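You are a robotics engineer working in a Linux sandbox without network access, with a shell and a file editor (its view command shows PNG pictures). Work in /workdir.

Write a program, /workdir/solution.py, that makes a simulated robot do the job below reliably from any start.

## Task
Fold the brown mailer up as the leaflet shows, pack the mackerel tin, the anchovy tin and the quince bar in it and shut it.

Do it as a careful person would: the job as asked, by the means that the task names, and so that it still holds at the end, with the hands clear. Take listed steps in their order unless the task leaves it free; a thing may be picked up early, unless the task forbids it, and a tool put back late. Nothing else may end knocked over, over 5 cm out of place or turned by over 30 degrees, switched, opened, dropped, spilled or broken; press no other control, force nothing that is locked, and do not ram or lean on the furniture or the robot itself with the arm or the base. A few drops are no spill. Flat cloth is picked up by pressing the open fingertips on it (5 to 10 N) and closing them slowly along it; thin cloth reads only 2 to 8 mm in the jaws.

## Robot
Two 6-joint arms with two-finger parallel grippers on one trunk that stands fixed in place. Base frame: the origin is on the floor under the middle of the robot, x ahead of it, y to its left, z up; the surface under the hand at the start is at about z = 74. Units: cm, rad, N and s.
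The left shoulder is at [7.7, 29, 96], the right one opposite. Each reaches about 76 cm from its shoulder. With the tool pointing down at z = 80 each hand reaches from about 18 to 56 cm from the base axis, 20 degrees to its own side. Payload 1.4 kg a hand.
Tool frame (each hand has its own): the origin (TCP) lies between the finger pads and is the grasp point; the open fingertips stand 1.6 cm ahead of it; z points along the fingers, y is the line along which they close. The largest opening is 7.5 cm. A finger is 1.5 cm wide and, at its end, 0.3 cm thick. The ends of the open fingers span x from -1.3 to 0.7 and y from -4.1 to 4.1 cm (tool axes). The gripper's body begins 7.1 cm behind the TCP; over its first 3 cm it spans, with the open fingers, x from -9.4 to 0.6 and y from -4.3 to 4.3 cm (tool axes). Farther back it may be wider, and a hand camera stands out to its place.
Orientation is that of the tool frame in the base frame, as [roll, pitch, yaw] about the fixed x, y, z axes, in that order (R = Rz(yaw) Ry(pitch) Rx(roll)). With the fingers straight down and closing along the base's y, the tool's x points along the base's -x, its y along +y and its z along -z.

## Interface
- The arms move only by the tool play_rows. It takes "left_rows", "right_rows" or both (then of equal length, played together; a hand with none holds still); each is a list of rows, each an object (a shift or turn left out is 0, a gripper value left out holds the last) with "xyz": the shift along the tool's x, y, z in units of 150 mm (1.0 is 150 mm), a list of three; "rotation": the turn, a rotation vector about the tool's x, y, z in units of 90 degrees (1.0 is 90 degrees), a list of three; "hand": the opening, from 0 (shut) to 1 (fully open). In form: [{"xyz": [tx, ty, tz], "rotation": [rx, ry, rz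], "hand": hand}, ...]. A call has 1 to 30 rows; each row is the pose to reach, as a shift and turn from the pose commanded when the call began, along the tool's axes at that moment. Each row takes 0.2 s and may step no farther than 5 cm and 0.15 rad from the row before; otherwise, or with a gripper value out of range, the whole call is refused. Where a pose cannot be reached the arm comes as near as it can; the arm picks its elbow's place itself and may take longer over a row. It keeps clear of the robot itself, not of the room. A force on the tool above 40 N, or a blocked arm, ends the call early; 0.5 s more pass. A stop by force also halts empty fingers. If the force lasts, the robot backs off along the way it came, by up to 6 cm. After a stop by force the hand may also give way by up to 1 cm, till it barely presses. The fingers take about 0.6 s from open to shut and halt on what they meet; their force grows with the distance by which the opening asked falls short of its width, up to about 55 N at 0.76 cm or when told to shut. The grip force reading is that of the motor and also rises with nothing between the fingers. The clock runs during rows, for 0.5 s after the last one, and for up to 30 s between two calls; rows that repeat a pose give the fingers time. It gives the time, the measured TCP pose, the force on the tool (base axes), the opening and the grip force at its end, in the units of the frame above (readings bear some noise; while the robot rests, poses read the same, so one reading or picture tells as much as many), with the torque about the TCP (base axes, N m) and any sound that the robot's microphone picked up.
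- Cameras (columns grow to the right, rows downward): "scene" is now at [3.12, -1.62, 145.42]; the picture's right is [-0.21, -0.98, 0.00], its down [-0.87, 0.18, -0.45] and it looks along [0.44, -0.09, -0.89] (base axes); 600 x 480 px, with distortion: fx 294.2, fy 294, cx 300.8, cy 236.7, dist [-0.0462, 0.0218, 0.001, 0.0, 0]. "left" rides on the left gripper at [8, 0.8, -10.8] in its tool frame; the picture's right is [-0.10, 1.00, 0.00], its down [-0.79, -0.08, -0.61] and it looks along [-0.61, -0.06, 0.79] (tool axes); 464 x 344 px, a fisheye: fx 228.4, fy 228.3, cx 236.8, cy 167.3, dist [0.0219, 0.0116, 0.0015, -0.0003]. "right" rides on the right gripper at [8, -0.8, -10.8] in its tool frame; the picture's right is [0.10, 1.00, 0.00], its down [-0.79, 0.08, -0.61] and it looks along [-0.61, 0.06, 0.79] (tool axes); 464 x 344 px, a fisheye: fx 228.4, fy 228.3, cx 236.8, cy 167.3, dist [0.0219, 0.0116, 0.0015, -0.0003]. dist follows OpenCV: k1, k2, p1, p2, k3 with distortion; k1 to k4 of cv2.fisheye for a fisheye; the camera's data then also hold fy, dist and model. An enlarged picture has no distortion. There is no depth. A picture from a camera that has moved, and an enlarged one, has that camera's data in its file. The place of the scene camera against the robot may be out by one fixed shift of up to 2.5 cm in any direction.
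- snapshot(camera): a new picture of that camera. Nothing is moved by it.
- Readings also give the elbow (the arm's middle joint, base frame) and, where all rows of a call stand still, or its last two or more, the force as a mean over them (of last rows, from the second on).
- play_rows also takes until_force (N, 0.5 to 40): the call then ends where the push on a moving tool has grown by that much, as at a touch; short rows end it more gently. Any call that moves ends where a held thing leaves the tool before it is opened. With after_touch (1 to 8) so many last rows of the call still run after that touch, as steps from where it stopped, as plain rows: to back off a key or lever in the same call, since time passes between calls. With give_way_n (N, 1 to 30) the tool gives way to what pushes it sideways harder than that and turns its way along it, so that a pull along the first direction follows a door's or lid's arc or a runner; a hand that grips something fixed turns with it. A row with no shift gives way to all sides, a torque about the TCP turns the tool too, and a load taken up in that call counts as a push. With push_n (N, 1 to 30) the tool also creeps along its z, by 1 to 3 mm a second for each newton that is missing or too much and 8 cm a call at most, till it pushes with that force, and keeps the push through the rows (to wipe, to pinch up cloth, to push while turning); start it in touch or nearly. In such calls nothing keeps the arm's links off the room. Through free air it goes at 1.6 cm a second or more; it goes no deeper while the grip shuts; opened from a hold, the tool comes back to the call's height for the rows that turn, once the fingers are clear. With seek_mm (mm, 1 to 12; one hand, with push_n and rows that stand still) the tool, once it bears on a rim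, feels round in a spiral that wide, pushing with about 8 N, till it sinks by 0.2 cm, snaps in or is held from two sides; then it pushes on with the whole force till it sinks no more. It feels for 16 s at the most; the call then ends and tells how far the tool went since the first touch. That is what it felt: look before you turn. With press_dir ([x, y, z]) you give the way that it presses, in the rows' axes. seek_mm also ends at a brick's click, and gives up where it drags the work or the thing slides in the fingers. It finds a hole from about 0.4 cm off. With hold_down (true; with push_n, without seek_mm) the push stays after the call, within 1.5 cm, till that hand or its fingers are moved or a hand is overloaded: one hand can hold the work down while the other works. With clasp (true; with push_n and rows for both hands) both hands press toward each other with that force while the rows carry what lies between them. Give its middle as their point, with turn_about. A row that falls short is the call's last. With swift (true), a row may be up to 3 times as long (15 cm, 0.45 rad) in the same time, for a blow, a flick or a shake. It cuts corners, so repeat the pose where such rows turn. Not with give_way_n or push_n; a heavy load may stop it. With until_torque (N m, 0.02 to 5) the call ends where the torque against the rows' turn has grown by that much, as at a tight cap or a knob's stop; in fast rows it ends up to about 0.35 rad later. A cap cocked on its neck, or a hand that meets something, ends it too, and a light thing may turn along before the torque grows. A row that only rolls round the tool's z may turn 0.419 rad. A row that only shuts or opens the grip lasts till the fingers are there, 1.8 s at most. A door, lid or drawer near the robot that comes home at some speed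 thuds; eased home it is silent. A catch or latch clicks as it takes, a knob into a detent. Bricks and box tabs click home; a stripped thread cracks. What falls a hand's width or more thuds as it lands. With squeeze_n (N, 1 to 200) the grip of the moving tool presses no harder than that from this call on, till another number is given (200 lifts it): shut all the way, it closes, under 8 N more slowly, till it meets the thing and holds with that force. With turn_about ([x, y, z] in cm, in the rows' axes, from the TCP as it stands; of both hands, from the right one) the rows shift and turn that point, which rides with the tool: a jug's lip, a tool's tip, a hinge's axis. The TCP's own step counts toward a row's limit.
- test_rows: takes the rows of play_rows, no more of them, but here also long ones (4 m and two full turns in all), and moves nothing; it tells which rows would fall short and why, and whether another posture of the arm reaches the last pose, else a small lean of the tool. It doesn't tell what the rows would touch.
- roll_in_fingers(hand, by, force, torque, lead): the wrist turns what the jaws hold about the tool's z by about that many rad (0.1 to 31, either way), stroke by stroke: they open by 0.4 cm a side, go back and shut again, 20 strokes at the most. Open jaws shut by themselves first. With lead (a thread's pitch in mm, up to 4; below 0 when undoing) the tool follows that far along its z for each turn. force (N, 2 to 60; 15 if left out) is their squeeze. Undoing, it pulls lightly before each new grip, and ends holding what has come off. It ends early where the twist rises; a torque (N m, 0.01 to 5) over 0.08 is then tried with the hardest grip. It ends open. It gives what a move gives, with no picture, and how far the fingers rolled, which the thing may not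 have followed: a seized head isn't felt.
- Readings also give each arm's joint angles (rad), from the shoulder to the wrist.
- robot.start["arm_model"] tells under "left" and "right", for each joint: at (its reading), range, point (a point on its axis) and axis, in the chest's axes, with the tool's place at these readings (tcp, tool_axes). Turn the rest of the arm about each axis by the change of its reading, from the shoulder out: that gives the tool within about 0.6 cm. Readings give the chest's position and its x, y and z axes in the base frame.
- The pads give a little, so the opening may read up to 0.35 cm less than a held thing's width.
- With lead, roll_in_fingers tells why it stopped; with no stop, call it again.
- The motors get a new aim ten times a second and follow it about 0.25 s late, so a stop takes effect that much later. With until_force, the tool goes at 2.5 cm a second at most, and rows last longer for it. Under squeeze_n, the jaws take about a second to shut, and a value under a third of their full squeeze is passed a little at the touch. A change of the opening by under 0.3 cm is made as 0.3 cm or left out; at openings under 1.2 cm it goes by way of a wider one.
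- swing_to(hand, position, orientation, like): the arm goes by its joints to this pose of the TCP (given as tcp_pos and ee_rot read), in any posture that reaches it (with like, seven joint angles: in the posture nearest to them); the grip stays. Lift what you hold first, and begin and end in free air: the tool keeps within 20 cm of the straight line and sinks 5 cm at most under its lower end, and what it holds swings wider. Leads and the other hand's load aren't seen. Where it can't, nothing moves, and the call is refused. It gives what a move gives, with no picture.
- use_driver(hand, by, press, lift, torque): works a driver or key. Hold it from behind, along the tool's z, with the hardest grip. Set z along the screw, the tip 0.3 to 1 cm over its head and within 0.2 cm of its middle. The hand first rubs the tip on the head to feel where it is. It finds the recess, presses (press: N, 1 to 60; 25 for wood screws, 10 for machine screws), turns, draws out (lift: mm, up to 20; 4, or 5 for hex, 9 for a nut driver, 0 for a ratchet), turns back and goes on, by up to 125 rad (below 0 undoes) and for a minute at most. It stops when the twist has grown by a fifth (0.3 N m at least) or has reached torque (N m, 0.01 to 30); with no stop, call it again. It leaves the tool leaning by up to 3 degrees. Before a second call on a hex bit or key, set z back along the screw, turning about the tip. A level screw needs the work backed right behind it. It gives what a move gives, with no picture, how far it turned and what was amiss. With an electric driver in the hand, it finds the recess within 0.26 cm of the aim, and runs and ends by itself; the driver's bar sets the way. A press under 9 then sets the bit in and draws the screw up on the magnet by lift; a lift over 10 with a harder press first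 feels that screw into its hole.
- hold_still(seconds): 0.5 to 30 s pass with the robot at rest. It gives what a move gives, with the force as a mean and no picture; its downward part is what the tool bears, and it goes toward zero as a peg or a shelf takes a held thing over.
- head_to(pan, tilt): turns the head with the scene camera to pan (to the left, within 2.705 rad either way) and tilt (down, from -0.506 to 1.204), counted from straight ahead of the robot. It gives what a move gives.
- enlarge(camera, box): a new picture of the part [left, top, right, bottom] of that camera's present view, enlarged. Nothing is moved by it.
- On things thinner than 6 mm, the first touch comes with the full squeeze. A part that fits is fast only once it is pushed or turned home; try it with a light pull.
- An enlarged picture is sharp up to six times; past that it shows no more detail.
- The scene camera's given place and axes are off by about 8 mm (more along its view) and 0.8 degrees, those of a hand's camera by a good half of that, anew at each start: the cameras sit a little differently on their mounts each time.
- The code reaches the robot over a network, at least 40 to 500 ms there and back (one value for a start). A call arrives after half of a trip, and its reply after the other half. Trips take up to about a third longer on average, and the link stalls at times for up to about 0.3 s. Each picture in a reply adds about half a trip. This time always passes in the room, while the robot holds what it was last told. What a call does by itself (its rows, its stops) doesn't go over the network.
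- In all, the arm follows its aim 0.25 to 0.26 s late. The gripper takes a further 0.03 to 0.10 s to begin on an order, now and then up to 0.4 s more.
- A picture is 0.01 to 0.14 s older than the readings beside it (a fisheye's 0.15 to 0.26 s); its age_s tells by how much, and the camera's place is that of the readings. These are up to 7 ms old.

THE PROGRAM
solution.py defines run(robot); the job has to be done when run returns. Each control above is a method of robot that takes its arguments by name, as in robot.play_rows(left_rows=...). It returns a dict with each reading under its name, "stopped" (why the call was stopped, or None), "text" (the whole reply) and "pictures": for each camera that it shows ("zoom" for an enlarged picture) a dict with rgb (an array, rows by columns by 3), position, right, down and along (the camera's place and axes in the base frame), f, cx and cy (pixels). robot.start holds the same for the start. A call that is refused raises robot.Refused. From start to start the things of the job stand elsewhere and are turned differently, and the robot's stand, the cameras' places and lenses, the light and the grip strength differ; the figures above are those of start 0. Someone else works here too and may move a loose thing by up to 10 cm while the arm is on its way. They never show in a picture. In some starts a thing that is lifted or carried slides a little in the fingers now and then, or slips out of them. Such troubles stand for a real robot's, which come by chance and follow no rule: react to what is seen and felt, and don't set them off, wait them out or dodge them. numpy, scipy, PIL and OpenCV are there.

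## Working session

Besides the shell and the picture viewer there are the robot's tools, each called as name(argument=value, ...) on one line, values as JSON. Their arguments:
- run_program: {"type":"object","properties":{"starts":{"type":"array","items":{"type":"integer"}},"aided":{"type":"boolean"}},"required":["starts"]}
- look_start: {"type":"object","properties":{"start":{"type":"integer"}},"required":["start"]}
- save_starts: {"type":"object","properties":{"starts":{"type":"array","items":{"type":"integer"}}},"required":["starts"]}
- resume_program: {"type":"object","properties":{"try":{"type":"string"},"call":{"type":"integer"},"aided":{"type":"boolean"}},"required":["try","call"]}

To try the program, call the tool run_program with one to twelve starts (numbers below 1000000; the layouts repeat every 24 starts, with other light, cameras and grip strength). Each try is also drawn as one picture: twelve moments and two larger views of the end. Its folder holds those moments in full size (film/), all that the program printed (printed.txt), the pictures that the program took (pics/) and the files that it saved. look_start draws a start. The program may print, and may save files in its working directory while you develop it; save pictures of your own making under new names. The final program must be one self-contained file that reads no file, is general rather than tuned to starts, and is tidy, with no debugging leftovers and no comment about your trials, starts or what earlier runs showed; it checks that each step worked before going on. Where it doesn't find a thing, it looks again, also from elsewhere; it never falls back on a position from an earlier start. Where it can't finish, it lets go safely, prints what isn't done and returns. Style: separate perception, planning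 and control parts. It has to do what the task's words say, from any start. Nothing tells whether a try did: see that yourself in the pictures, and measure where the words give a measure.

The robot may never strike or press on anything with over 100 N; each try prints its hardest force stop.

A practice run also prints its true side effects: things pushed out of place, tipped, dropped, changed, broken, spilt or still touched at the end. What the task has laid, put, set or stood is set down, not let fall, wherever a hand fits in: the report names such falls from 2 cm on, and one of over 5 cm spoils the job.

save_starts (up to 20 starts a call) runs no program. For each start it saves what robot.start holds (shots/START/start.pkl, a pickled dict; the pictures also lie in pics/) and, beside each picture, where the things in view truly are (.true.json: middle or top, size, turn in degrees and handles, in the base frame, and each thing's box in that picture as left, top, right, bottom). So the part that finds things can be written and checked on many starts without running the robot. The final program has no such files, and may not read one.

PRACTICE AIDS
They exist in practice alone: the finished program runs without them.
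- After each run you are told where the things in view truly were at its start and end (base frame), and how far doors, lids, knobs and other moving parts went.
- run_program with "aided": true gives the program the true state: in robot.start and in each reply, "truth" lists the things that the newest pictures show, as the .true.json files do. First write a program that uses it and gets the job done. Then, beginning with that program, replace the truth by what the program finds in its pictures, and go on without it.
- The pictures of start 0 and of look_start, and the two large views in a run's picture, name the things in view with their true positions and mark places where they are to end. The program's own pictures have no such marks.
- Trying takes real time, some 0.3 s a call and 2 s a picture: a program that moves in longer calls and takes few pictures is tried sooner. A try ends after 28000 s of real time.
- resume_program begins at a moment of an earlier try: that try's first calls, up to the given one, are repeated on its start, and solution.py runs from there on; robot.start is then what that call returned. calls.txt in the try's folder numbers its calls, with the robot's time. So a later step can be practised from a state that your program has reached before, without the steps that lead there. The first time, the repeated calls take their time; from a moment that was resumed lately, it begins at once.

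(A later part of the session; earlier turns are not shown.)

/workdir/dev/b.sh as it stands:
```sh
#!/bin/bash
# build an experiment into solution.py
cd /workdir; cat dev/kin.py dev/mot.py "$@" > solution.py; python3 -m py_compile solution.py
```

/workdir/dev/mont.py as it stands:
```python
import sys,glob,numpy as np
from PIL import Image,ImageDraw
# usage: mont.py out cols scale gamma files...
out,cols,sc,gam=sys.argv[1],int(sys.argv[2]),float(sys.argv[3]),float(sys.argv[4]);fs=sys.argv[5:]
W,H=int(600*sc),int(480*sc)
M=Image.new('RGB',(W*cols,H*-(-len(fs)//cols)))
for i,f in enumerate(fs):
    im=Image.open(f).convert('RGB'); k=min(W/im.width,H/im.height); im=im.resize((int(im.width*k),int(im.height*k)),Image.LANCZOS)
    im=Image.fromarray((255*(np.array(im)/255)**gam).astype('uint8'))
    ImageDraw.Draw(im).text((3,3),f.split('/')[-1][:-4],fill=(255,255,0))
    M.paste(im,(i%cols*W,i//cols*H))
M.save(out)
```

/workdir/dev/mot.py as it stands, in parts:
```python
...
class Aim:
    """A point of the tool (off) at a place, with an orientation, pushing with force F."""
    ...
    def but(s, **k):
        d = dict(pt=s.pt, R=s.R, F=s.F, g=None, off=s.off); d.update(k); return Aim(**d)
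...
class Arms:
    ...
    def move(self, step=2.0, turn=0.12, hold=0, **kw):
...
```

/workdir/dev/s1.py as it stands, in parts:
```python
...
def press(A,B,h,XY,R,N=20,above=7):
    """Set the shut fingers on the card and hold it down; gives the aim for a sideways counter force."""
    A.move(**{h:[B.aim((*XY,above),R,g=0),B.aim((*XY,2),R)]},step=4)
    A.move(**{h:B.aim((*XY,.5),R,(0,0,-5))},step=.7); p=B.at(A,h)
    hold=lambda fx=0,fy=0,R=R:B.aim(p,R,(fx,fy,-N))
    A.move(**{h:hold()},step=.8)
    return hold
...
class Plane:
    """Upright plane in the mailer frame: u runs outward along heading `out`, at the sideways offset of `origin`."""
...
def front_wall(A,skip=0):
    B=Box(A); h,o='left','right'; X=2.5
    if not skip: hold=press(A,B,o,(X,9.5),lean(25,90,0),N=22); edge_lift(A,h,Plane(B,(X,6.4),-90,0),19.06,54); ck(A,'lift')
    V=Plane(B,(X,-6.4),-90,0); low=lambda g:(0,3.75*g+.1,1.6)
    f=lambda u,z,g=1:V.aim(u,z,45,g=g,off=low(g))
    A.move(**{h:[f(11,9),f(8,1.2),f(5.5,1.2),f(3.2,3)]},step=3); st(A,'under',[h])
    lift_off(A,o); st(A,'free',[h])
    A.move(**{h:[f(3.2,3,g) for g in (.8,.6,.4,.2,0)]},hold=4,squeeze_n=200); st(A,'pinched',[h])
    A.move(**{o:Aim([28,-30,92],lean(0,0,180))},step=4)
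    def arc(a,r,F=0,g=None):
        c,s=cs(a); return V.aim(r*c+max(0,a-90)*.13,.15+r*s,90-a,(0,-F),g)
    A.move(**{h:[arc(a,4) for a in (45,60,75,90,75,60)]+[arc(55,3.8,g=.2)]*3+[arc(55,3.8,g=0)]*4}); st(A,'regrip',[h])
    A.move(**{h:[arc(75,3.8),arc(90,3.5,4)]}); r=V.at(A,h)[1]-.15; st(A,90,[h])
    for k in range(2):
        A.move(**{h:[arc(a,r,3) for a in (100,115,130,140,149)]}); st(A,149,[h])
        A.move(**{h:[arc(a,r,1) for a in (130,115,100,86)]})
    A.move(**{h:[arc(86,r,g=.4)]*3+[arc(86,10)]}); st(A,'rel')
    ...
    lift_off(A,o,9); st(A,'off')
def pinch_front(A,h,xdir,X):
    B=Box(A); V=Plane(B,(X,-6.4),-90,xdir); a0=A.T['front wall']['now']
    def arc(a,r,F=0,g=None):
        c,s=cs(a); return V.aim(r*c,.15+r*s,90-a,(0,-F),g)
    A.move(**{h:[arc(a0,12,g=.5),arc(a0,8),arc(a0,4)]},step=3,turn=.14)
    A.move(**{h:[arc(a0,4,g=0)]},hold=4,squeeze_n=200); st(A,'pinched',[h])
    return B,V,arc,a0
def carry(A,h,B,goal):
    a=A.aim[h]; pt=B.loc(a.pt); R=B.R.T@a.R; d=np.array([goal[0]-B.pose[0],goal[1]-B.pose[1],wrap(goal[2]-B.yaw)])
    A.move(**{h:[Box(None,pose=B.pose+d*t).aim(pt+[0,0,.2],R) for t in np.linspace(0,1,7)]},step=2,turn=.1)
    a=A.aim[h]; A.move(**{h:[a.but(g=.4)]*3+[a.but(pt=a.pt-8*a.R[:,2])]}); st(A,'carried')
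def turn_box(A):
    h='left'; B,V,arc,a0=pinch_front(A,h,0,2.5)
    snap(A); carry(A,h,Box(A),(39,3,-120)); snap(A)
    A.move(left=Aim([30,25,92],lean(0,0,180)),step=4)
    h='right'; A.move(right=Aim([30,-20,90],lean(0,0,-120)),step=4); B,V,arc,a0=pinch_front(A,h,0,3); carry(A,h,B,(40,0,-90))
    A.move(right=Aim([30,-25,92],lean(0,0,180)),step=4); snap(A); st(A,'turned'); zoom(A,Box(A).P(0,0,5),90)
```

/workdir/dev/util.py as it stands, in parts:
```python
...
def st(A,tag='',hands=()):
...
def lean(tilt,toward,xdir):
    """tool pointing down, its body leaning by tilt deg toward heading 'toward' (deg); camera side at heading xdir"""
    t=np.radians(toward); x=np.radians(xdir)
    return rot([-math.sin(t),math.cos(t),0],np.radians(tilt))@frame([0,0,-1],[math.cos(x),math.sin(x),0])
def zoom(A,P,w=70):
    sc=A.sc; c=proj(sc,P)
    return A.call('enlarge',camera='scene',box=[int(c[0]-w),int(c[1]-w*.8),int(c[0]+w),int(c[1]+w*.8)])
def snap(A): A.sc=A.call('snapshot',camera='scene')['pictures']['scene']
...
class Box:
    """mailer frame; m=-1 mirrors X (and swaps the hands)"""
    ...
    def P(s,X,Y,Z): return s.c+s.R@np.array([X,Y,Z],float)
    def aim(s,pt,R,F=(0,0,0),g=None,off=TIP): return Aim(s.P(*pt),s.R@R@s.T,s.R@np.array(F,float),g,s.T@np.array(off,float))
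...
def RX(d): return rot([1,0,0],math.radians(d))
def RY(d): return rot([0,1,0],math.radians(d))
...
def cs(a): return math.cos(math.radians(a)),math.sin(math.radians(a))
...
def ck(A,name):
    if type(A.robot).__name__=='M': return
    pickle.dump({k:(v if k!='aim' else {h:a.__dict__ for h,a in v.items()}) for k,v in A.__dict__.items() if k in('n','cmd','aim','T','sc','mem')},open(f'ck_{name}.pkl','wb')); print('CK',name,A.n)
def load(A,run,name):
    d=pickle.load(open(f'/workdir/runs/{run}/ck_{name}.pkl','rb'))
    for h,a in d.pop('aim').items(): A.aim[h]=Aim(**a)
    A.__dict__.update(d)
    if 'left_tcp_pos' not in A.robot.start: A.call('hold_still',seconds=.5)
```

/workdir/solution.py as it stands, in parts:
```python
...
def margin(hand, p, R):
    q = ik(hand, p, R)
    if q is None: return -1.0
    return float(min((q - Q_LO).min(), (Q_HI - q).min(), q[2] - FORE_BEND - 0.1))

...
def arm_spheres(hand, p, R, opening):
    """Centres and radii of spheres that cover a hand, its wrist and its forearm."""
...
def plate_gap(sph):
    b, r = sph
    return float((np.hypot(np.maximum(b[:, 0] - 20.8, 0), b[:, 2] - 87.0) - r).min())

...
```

```bash
cd /workdir
cat > dev/e1.py <<'E'
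def run(robot):
    A=Arms(robot); load(A,'047_start23','front'); st(A,'start')
    B=Box(A); h,o='left','right'; X=2.5
    hold=press(A,B,o,(X,8.5),lean(25,90,0),N=20); st(A,'held'); B=Box(A)
    V=Plane(B,(X,-6.4),-90,0)
    def arc(a,r=5.2,T=0,N=0):
        c,s=cs(a); return V.aim(r*c+.4*s,.15+r*s-.2*c,np.interp(a,[70,140],[35,5]),(-T*s,T*c-N),0)
    A.move(**{h:[V.aim(6,12,20,g=0),V.aim(8,6,35),arc(55)]},step=3)
    A.move(**{h:[arc(a,T=t) for a,t in ((80,1),(100,2),(120,3),(135,3.5))]},step=1.5); st(A,135,[h])
    for a,N in ((140,10),(144,18),(148,24),(155,26),(165,26)):
        A.move(**{h:[arc(a,T=4,N=N)]},step=.5,hold=3); st(A,a,[h])
    snap(A); zoom(A,B.P(0,-4,2),60)
    A.move(**{h:[arc(a) for a in (150,135,120,100,80,60)]},step=2); st(A,'rel')
E
dev/b.sh dev/util.py dev/s1.py dev/s2.py dev/e1.py
```

```text
(no output)
```

resume_program(try="047_start23", call=41, aided=true)

```text
start 23: the program ran to its end; ended at 118 s after 13 calls; force stops 0; side effects: prize box back is still touched; picture: runs/060_start23/film.png
truly, at the start (base frame, cm): brown mailer middle [43.9, 2.1, 74.1], turned 170.0 degrees; mackerel tin middle [63.2, 33.2, 75.0], turned 96.0 degrees; brown mailer inside top [43.8, 1.7, 74.3], turned 170.0 degrees; anchovy tin middle [47.4, 36.6, 74.9], turned -20.0 degrees; quince bar middle [51.7, -30.6, 74.9], turned 93.0 degrees; brown mailer right back ear middle [29.5, -4.8, 74.1], turned to 0.0 degrees (shut 90.0, open 0.0); brown mailer right lid wing middle [29.1, -14.6, 74.1], turned to 0.0 degrees (shut 90.0, open 0.0); brown mailer right front ear middle [32.9, 13.7, 74.1], turned to -0.0 degrees (shut 90.0, open 0.0); brown mailer back wall middle [42.2, -7.3, 74.1], turned to -0.0 degrees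 (shut 90.0, open 0.0); brown mailer lid middle [40.5, -16.5, 74.1], turned to 0.0 degrees (shut 90.0, open 0.0); brown mailer right outer wall middle [30.6, 4.5, 74.1], turned to -0.0 degrees (shut 90.0, open 0.0); brown mailer right wall top middle [27.2, 5.2, 74.1], turned to 0.0 degrees (shut 90.0, open 0.0); brown mailer right inner wall middle [23.8, 5.8, 74.1], turned to 0.0 degrees (shut 90.0, open 0.0); brown mailer front wall middle [45.6, 11.5, 74.1], turned to 0.0 degrees (shut 90.0, open 0.0); brown mailer tuck flap middle [38.8, -25.4, 74.1], turned to -0.0 degrees (shut 90.0, open 0.0); brown mailer left lid wing middle [51.8, -18.7, 74.1], turned to 0.0 degrees (shut 90.0, open 0.0)
truly, at the end (base frame, cm): brown mailer middle [40.7, 13.0, 74.8], turned 177.0 degrees; mackerel tin middle [63.2, 33.2, 75.0], turned 96.0 degrees; brown mailer inside top [40.7, 12.6, 74.9], turned 177.0 degrees; anchovy tin middle [47.4, 36.6, 74.9], turned -20.0 degrees; quince bar middle [51.7, -30.6, 74.9], turned 93.0 degrees; brown mailer back wall middle [40.2, 3.5, 74.1], turned to 5.6 degrees (shut 90.0, open 0.0); brown mailer front wall middle [41.1, 19.2, 78.5], turned to 86.9 degrees (shut 90.0, open 0.0); brown mailer lid middle [39.6, -5.8, 74.2], turned to 0.3 degrees (shut 90.0, open 0.0); brown mailer right back ear middle [27.3, 4.4, 74.2], turned to 0.6 degrees (shut 90.0, open 0.0); brown mailer right front ear middle [28.3, 20.5, 78.5], turned to -10.4 degrees (shut 90.0, open 0.0); brown mailer right lid wing middle [28.1, -5.3, 74.2], turned to 0.1 degrees (shut 90.0, open 0.0); brown mailer right outer wall middle [27.3, 13.8, 74.8], turned to 1.0 degrees (shut 90.0, open 0.0); brown mailer left back ear middle [53.0, 2.9, 74.2], turned to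 0.0 degrees (shut 90.0, open 0.0); brown mailer left front ear middle [53.9, 19.0, 78.5], turned to -10.4 degrees (shut 90.0, open 0.0); brown mailer left lid wing middle [51.1, -6.7, 74.2], turned to 0.0 degrees (shut 90.0, open 0.0); brown mailer tuck flap middle [39.0, -14.9, 74.2], turned to 0.0 degrees (shut 90.0, open 0.0)
truly, parts that move: brown mailer right back ear turns from 90 (shut) to 0 (open) degrees: 0 at the start, 0 to 0.6 on the way, 0.6 at the end; brown mailer right lid wing turns from 90 (shut) to 0 (open) degrees: 0 at the start, 0 to 0.1 on the way, 0.1 at the end; brown mailer right front ear turns from 90 (shut) to 0 (open) degrees: -0 at the start, -26.4 to -0 on the way, -10.4 at the end; brown mailer back wall turns from 90 (shut) to 0 (open) degrees: -0 at the start, -0 to 13.8 on the way, 5.6 at the end; brown mailer lid turns from 90 (shut) to 0 (open) degrees: 0 at the start, -1.2 to 0.3 on the way, 0.3 at the end; brown mailer right outer wall turns from 90 (shut) to 0 (open) degrees: -0 at the start, -0 to 1.8 on the way, 1 at the end; brown mailer right wall top turns from 90 (shut) to 0 (open) degrees: 0 at the start, 0 to 0 on the way, -0 at the end; brown mailer right inner wall turns from 90 (shut) to 0 (open) degrees: 0 at the start, 0 to 0 on the way, 0 at the end
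41 start box 40.7,12.9,75.6 177 t13 F=78 B=14 
44 held 
46 135 box 40.7,13.0,75.4 177 t11 F=129 B=11 lfe=-2 rfe=-2 ro=2  |l 2.8,-4.8,4.0 F 0.5,5.6,-3.9
47 140 box 40.7,13.1,74.1 177 t0 F=135 B=-0  |l 2.8,-4.6,2.1 F 0.7,5.2,-5.9
48 144 F=138 lfe=-5 rfe=-5 ro=0  |l 2.8,-4.6,1.9 F 0.8,4.7,-14.9
49 148 F=142 lfe=-11 rfe=-11  |l 2.8,-4.5,1.8 F 0.9,4.2,-21.7
50 155 F=145 lfe=-18 rfe=-18  |l 2.9,-4.4,1.6 F 1.0,3.9,-26.3
51 165 F=147 lfe=-24 rfe=-24  |l 2.9,-4.4,1.5 F 0.8,3.7,-30.5
54 rel box 40.7,13.0,74.8 177 t6 F=87 B=6 lfe=-10 rfe=-10
```

```bash
cd /workdir
python3 - <<'E'
s=open('/workdir/dev/s1.py').read()
a=s.index("    A.move(**{h:[arc(a,4) for a in (45,60,75,90,75,60)]"); b=s.index('def pinch_front')
s=s[:a]+'''    A.move(**{h:[arc(a,4) for a in (45,60,75,90)]+[arc(95,3.5,4)]}); st(A,90,[h])
    A.move(**{h:[arc(a,4) for a in (75,60,50)]+[arc(50,4,g=.3)]*3+[arc(50,10)]}); st(A,'rel')
def back_wall(A):
    B=Box(A); h,o='right','left'; X=1.5
    hold=press(A,B,o,(X,-2.8),lean(10,-90,0),N=20,above=10); st(A,'held'); B=Box(A)
    V=Plane(B,(X,6.4),90,0); Ro=lean(35,-90,0)
    def arc(a,r,T=0,N=0):
        c,s=cs(a); return V.aim(r*c+.4*s,.15+r*s-.2*c,np.interp(a,[90,150],[45,8]),(-T*s,T*c-N),0)
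    A.move(**{h:[V.aim(28,7,45,g=0),V.aim(27,1.2,45),V.aim(23,1.2,45)],o:hold(R=Ro)},step=3); st(A,'under')
    A.move(**{h:[arc(a,21,.5) for a in range(15,80,10)]},step=3); st(A,'75',[h]); snap(A)
    A.move(**{h:[arc(80,15,1),arc(85,9,2),arc(90,5.2,3),arc(105,5.2,4),arc(120,5.2,4),arc(135,5.2,5),arc(138,5.2,5,5)]},step=2); st(A,'138',[h])
    A.move(**{o:[hold(R=Ro).but(F=(0,0,0)),B.aim((X,-3,1.5),Ro),B.aim((X,-7,6.5),Ro),B.aim((X,-21,8),Ro)]},step=3); st(A,'away',[h])
    for a,N in ((145,10),(155,12),(165,14)):
        A.move(**{h:[arc(a,5.2,4,N)]},step=.6,hold=2); st(A,a,[h])
    A.move(**{h:[arc(a,5.2,T) for a,T in ((150,3),(135,2),(120,1),(100,0),(80,0))]},step=1.5); st(A,'rel')
    A.move(**{h:[V.aim(12,8,45),V.aim(22,16,20)]},step=4)
def front_press(A):
    B=Box(A); h,o='right','left'
    press(A,B,o,(-6,1),RX(15)@lean(20,180,-90),N=15,above=11); st(A,'held'); B=Box(A)
    def arc(a,r=5.2,T=0,N=0):
        c,s=cs(a); return B.aim((4.5,-6.4-r*c-.5*s,.15+r*s-.2*c),RY(10)@lean(np.interp(a,[50,130],[35,15]),-90,-90),(0,T*s,T*c-N),0)
    A.move(**{h:[arc(50,12),arc(35,8),arc(35)]},step=3)
    A.move(**{h:[arc(a,T=t) for a,t in ((60,1),(80,2),(100,3),(120,4),(135,4))]},step=1.5); st(A,135,[h])
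    for a,N in ((145,10),(155,12),(165,14)):
        A.move(**{h:[arc(a,5.2,4,N)]},step=.6,hold=2); st(A,a,[h])
    A.move(**{h:[arc(a,5.2,T) for a,T in ((150,3),(135,2),(120,1),(100,0),(80,0))]+[arc(80,10)]},step=1.5); st(A,'rel')
'''+s[b:]
s=s.replace("A.move(**{h:[arc(a0,4,g=0)]},hold=4,squeeze_n=200); st(A,'pinched',[h])","A.move(**{h:[arc(a0,4,g=0)]},hold=4,squeeze_n=200); st(A,'pinched',[h]); A.move(**{h:[arc(a,4) for a in np.linspace(a0,75,4)]})")
s=s.replace("a=A.aim[h]; A.move(**{h:[a.but(g=.4)]*3","a=A.aim[h]; A.move(**{h:[a.but(g=.7)]*3")
open('/workdir/dev/s1.py','w').write(s)
E
cat > dev/e1.py <<'E'
def run(robot):
    A=Arms(robot); load(A,'046_start23','lift')
    front_wall(A,1); ck(A,'front'); back_wall(A); ck(A,'back')
    if A.T['back wall']['now']<80: return
    turn_box(A); ck(A,'turned'); front_press(A); ck(A,'walls')
E
dev/b.sh dev/util.py dev/s1.py dev/s2.py dev/e1.py; python3 dev/mock.py 40 13 178; cat > dev/e2.py <<'E'
def run(robot):
    A=Arms(robot); snap(A); A.move(right=Aim([30,-25,92],lean(0,0,180)),left=Aim([30,25,92],lean(0,0,180)),step=4); front_press(A)
E
dev/b.sh dev/util.py dev/s1.py dev/s2.py dev/e2.py; python3 dev/mock.py 40 0 -90; echo; python3 dev/mock.py 43 0 -90
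```

```text
  !reach right [ 25. -45. 104.] [-0.57  0.05  1.54  1.56  1.57 -0.57]
  ?? 3 margin L,R, gap, plate [ 0.76 -0.02 60.29  8.17]
  ?? 4 margin L,R, gap, plate [ 0.76 -0.02 62.26  8.1 ]
  ?? 5 margin L,R, gap, plate [ 0.77  0.06 51.27  8.22]
  ?? 6 margin L,R, gap, plate [ 0.99  0.51 11.84 -1.11]
  ?? 7 margin L,R, gap, plate [ 0.99  0.6  10.7  -1.04]
  ?? 11 margin L,R, gap, plate [ 0.99  0.77  9.94 -1.19]

  ?? 6 margin L,R, gap, plate [ 1.13  0.51 11.9  -1.11]
  ?? 7 margin L,R, gap, plate [ 1.13  0.68 11.07  0.46]
  ?? 11 margin L,R, gap, plate [ 1.13  0.86 10.3   0.3 ]
```

```bash
cd /workdir; python3 - <<'E'
exec(open('/workdir/solution.py').read())
B=Box(None,1,(42,0,-90))
for xd in (0,-45,-90,-135):
  for side in (0,15,30):
    o=[]
    for Y,z,tl in ((-13,8,20),(-11.5,3.3,20),(-11.5,3.3,30),(-1.5,1.5,15)):
        a=B.aim((4.5,Y,z),RY(side)@lean(tl,-90,xd)); o.append(f"{margin('right',a.p,a.R):.1f}/{plate_gap(arm_spheres('right',a.p,a.R,0)):.1f}")
    print(xd,side,*o)
E
```

```text
0 0 1.0/2.7 1.0/2.9 0.9/1.1 1.0/13.2
0 15 0.8/2.6 0.8/2.5 0.7/1.4 1.1/13.2
0 30 0.6/2.0 0.5/2.5 0.5/1.2 0.9/12.2
-45 0 1.0/3.5 1.0/-1.1 0.9/-0.7 1.0/9.9
-45 15 0.8/1.7 0.8/0.3 0.7/0.1 1.2/10.2
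-45 30 0.6/-0.6 0.6/1.7 0.5/1.6 1.0/11.0
-90 0 1.0/2.7 1.0/-1.2 0.8/-0.7 1.0/7.7
-90 15 0.8/2.4 0.7/-1.1 0.6/-0.4 1.2/7.8
-90 30 0.5/1.5 0.5/-0.2 0.4/0.6 1.0/8.0
-135 0 0.5/3.5 0.5/-1.1 0.5/-0.7 0.7/9.9
-135 15 0.5/3.1 0.5/-0.0 0.5/-1.2 0.7/9.8
-135 30 0.4/2.4 0.4/0.4 0.3/-1.2 0.7/9.8
```

```bash
cd /workdir; python3 - <<'E'
s=open('/workdir/dev/s1.py').read()
s=s.replace("B.aim((4.5,-6.4-r*c-.5*s,.15+r*s-.2*c),RY(10)@lean(np.interp(a,[50,130],[35,15]),-90,-90)","B.aim((6,-6.4-r*c-.4*s,.15+r*s-.2*c),RY(10)@lean(np.interp(a,[50,130],[22,10]),-90,0)")
s=s.replace("(-6,1),RX(15)@lean(20,180,-90)","(-7,1),RX(15)@lean(22,180,-150)").replace("(40,0,-90)","(42,0,-90)").replace("[arc(50,12),arc(35,8),arc(35)]","[arc(55,11),arc(40,7.5),arc(35,6)]")
s=s.replace("[arc(95,3.5,4)]","[arc(100,3.5,4),arc(115,3.5,4)]")
open('/workdir/dev/s1.py','w').write(s)
E
dev/b.sh dev/util.py dev/s1.py dev/s2.py dev/e2.py; python3 dev/mock.py 42 0 -90; dev/b.sh dev/util.py dev/s1.py dev/s2.py dev/e1.py
```

```text
  ?? 6 margin L,R, gap, plate [0.99 0.44 6.32 1.31]
```

resume_program(try="046_start23", call=30, aided=true)

```text
start 23: the program crashed; ended at 135 s after 31 calls; force stops 0; side effects: prize box front is still touched; picture: runs/061_start23/film.png
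truly, at the start (base frame, cm): brown mailer middle [43.9, 2.1, 74.1], turned 170.0 degrees; mackerel tin middle [63.2, 33.2, 75.0], turned 96.0 degrees; brown mailer inside top [43.8, 1.7, 74.3], turned 170.0 degrees; anchovy tin middle [47.4, 36.6, 74.9], turned -20.0 degrees; quince bar middle [51.7, -30.6, 74.9], turned 93.0 degrees; brown mailer right back ear middle [29.5, -4.8, 74.1], turned to 0.0 degrees (shut 90.0, open 0.0); brown mailer right lid wing middle [29.1, -14.6, 74.1], turned to 0.0 degrees (shut 90.0, open 0.0); brown mailer right front ear middle [32.9, 13.7, 74.1], turned to -0.0 degrees (shut 90.0, open 0.0); brown mailer back wall middle [42.2, -7.3, 74.1], turned to -0.0 degrees (shut 90.0, open 0.0); brown mailer lid middle [40.5, -16.5, 74.1], turned to 0.0 degrees (shut 90.0, open 0.0); brown mailer right outer wall middle [30.6, 4.5, 74.1], turned to -0.0 degrees (shut 90.0, open 0.0); brown mailer right wall top middle [27.2, 5.2, 74.1], turned to 0.0 degrees (shut 90.0, open 0.0); brown mailer right inner wall middle [23.8, 5.8, 74.1], turned to 0.0 degrees (shut 90.0, open 0.0); brown mailer front wall middle [45.6, 11.5, 74.1], turned to 0.0 degrees (shut 90.0, open 0.0); brown mailer tuck flap middle [38.8, -25.4, 74.1], turned to -0.0 degrees (shut 90.0, open 0.0); brown mailer left lid wing middle [51.8, -18.7, 74.1], turned to 0.0 degrees (shut 90.0, open 0.0)
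truly, at the end (base frame, cm): brown mailer middle [39.4, 1.8, 74.1], turned -121.0 degrees; mackerel tin middle [63.2, 33.2, 75.0], turned 96.0 degrees; brown mailer inside top [39.8, 1.6, 74.3], turned -121.0 degrees; anchovy tin middle [47.4, 36.6, 74.9], turned -20.0 degrees; quince bar middle [51.7, -30.6, 74.9], turned 93.0 degrees; brown mailer front wall middle [32.4, 6.1, 76.7], turned to 53.7 degrees (shut 90.0, open 0.0); brown mailer right front ear middle [25.8, -4.9, 76.6], turned to 0.0 degrees (shut 90.0, open 0.0); brown mailer right outer wall middle [32.5, -9.7, 74.2], turned to 0.2 degrees (shut 90.0, open 0.0); brown mailer left front ear middle [39.1, 17.1, 76.6], turned to 0.2 degrees (shut 90.0, open 0.0); brown mailer back wall middle [45.3, -1.7, 77.3], turned to 81.3 degrees (shut 90.0, open 0.0); brown mailer right wall top middle [30.7, -12.7, 74.2], turned to -0.1 degrees (shut 90.0, open 0.0); brown mailer left outer wall middle [46.4, 13.4, 74.2], turned to 0.5 degrees (shut 90.0, open 0.0); brown mailer lid middle [46.5, -2.5, 86.6], turned to 0.0 degrees (shut 90.0, open 0.0); brown mailer right back ear middle [39.4, -13.0, 77.0], turned to -16.6 degrees (shut 90.0, open 0.0); brown mailer right inner wall middle [28.9, -15.6, 74.2], turned to -0.0 degrees (shut 90.0, open 0.0); brown mailer right lid wing middle [40.6, -12.4, 86.7], turned to 0.1 degrees (shut 90.0, open 0.0)
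truly, parts that move: brown mailer right back ear turns from 90 (shut) to 0 (open) degrees: 0 at the start, -32.9 to 0.6 on the way, -16.6 at the end; brown mailer right lid wing turns from 90 (shut) to 0 (open) degrees: 0 at the start, 0 to 0.1 on the way, 0.1 at the end; brown mailer right front ear turns from 90 (shut) to 0 (open) degrees: -0 at the start, -0 to -0 on the way, 0 at the end; brown mailer back wall turns from 90 (shut) to 0 (open) degrees: -0 at the start, -0 to 150.2 on the way, 81.3 at the end; brown mailer lid turns from 90 (shut) to 0 (open) degrees: 0 at the start, -3.8 to 10.3 on the way, 0 at the end; brown mailer right outer wall turns from 90 (shut) to 0 (open) degrees: -0 at the start, -0 to 1.2 on the way, 0.2 at the end; brown mailer right wall top turns from 90 (shut) to 0 (open) degrees: 0 at the start, -0.1 to 0 on the way, -0.1 at the end; brown mailer right inner wall turns from 90 (shut) to 0 (open) degrees: 0 at the start, -0.1 to 0 on the way, -0 at the end
31 under box 40.0,13.0,75.7 178 t14 B=14  |l 2.6,-10.2,2.6 F -0.4,1.2,-0.4
32 free  |l 2.6,-10.2,2.6 F -0.4,1.2,-0.3
33 pinched box 39.6,12.3,75.3 178 t10 F=22  |l 2.4,-9.4,4.2 F -0.0,-1.7,-2.1 w0.7
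35 90 box 40.1,12.9,74.1 176 t0 F=100  |l 2.6,-6.5,3.4 F -0.5,-3.9,-5.4 w0.65
36 rel box 39.3,13.5,74.4 175 t3 F=50 
CK front 36
39 held box 39.3,13.5,74.1 175 t0 
40 under 
41 75 B=65 Ld=10 Tk=2  |r 1.6,12.6,20.3 F 0.1,-1.9,-0.8
43 138 B=136 Ld=-4 Tk=-0 lbe=-3 rbe=-3  |r 1.3,1.8,4.4 F -0.1,-2.4,-9.5
44 away B=138 Ld=-1 lbe=-5 rbe=-5  |r 1.3,1.6,4.3 F -0.1,-2.0,-8.8
45 145 B=143 lbe=-13 rbe=-13  |r 1.4,1.4,3.9 F -0.2,-1.4,-14.4
46 155 B=147 lbe=-23 rbe=-23  |r 1.4,1.1,3.4 F -0.0,-1.3,-17.8
47 165 B=150 lbe=-33 rbe=-33  |r 1.4,1.0,3.1 F -0.5,-2.3,-21.8
48 rel B=87 lbe=-17 rbe=-17 
CK back 49
51 pinched box 38.6,13.3,74.2 172 t1  |l 2.2,-9.1,3.7 F -0.2,0.8,-1.7 w0.26
55 carried box 39.4,2.1,74.1 -121 t0 B=82 lo=2 
60 pinched  |r 2.7,-9.1,3.8 F -0.4,0.8,-1.9 w0.26
  # 61 right hand out of reach, approached as far as the arm can: row 4 (row 4: the arm would meet the other arm; short by 0.7 cm and 0.122 rad)
Traceback (most recent call last):
  File "solution.py", line 430, in run
    turn_box(A); ck(A,'turned'); front_press(A); ck(A,'walls')
    ~~~~~~~~^^^
  File "solution.py", line 374, in turn_box
    h='right'; A.move(right=Aim([30,-20,90],lean(0,0,-120)),step=4); B,V,arc,a0=pinch_front(A,h,0,3); carry(A,h,B,(42,0,-90))
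                                                                                ~~~~~~~~~~~^^^^^^^^^
  File "solution.py", line 364, in pinch_front
    A.move(**{h:[arc(a0,4,g=0)]},hold=4,squeeze_n=200); st(A,'pinched',[h]); A.move(**{h:[arc(a,4) for a in np.linspace(a0,75,4)]})
                                                                             ~~~~~~^^^^^^^^^^^^^^^^^^^^^^^^^^^^^^^^^^^^^^^^^^^^^^^^
  File "solution.py", line 184, in move
    if 'out of reach' in r['text'] or r['stopped']: raise RuntimeError(str(r['stopped']))
                                                    ^^^^^^^^^^^^^^^^^^^^^^^^^^^^^^^^^^^^^
RuntimeError: None
```

```bash
cd /workdir; python3 - <<'E'
import json,glob
d=json.load(open('shots/4/pics/000_scene.true.json'))
L=d if isinstance(d,list) else d['things']
for t in L: print({k:v for k,v in t.items() if k not in('box',)})
S=set()
for i in range(24):
    d=json.load(open(f'shots/{i}/pics/000_scene.true.json')); L=d if isinstance(d,list) else d['things']
    for t in L:
        if t['name'] in('brown mailer','mackerel tin','anchovy tin','quince bar'): S.add((t['name'],tuple(t['size']),t['centre'][2]))
print(S)
E
```

```text
{'name': 'brown mailer', 'centre': [41.0, 2.1, 74.1], 'size': [20.6, 12.8, 0.3], 'yaw': -90.0, 'tilt': 0, 'foot_top_z': [74.0, 74.3]}
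{'name': 'mackerel tin', 'centre': [31.1, 48.3, 75.0], 'size': [10.0, 5.4, 2.0], 'yaw': -151.0, 'tilt': 0, 'foot_top_z': [74.0, 76.0]}
{'name': 'brown mailer inside', 'top': [41.4, 2.1, 74.3], 'size': [16.2, 10.1], 'yaw': -90.0}
{'name': 'anchovy tin', 'centre': [63.3, 25.9, 74.9], 'size': [10.0, 4.6, 1.8], 'yaw': 11.0, 'tilt': 0, 'foot_top_z': [74.0, 75.8]}
{'name': 'quince bar', 'centre': [45.6, -37.4, 74.9], 'size': [9.6, 4.4, 1.8], 'yaw': 110.0, 'tilt': 0, 'foot_top_z': [74.0, 75.8]}
{'name': 'brown mailer right front ear', 'centre': [31.6, -10.7, 74.1], 'handles': [[32.0, -13.1, 74.1]], 'moves': 'turns', 'axis': [-1.0, 0.0, 0.0], 'pivot': [31.4, -7.9, 74.1], 'now': -0.0, 'shut_open': [90.0, 0.0]}
{'name': 'brown mailer left front ear', 'centre': [31.7, 15.0, 74.1], 'handles': [[32.1, 17.3, 74.1]], 'moves': 'turns', 'axis': [1.0, 0.0, 0.0], 'pivot': [31.4, 12.1, 74.1], 'now': -0.0, 'shut_open': [90.0, 0.0]}
{'name': 'brown mailer front wall', 'centre': [31.5, 2.1, 74.1], 'moves': 'turns', 'axis': [0.0, 1.0, 0.0], 'pivot': [34.6, 2.1, 74.1], 'now': 0.0, 'shut_open': [90.0, 0.0]}
{'name': 'brown mailer left outer wall', 'centre': [41.1, 15.6, 74.1], 'moves': 'turns', 'axis': [1.0, 0.0, 0.0], 'pivot': [41.1, 12.4, 74.1], 'now': 0.0, 'shut_open': [90.0, 0.0]}
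{'name': 'brown mailer left wall top', 'centre': [41.1, 19.1, 74.1], 'moves': 'turns', 'axis': [1.0, 0.0, 0.0], 'pivot': [41.1, 18.7, 74.1], 'now': 0.0, 'shut_open': [90.0, 0.0]}
{'name': 'brown mailer right outer wall', 'centre': [41.0, -11.4, 74.1], 'moves': 'turns', 'axis': [-1.0, 0.0, 0.0], 'pivot': [41.0, -8.2, 74.1], 'now': 0.0, 'shut_open': [90.0, 0.0]}
{'name': 'brown mailer left inner wall', 'centre': [41.1, 22.5, 74.1], 'handles': [[41.1, 24.8, 74.1]], 'moves': 'turns', 'axis': [1.0, 0.0, 0.0], 'pivot': [41.1, 19.4, 74.1], 'now': 0.0, 'shut_open': [90.0, 0.0]}
{'name': 'brown mailer right wall top', 'centre': [41.0, -14.9, 74.1], 'moves': 'turns', 'axis': [-1.0, 0.0, 0.0], 'pivot': [41.0, -14.5, 74.1], 'now': 0.0, 'shut_open': [90.0, 0.0]}
{'name': 'brown mailer right inner wall', 'centre': [41.0, -18.3, 74.1], 'handles': [[41.0, -20.7, 74.1]], 'moves': 'turns', 'axis': [-1.0, 0.0, 0.0], 'pivot': [41.0, -15.2, 74.1], 'now': 0.0, 'shut_open': [90.0, 0.0]}
{'name': 'brown mailer left back ear', 'centre': [50.5, 14.9, 74.1], 'handles': [[50.1, 17.2, 74.1]], 'moves': 'turns', 'axis': [1.0, 0.0, 0.0], 'pivot': [50.7, 12.0, 74.1], 'now': 0.0, 'shut_open': [90.0, 0.0]}
{'name': 'brown mailer right back ear', 'centre': [50.4, -10.8, 74.1], 'handles': [[50.0, -13.1, 74.1]], 'moves': 'turns', 'axis': [-1.0, 0.0, 0.0], 'pivot': [50.6, -7.9, 74.1], 'now': 0.0, 'shut_open': [90.0, 0.0]}
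{('quince bar', (9.6, 4.4, 1.8), 74.9), ('brown mailer', (20.6, 12.8, 0.3), 74.1), ('anchovy tin', (10.0, 4.6, 1.8), 74.9), ('mackerel tin', (10.0, 5.4, 2.0), 75.0)}
```

```bash
cd /workdir; python3 dev/mont.py tmp/m.png 4 .6 0.8 shots/{0,1,2,3,5,7,9,12,14,16,18,21}/pics/000_scene.png
```

```text
(no output)
```

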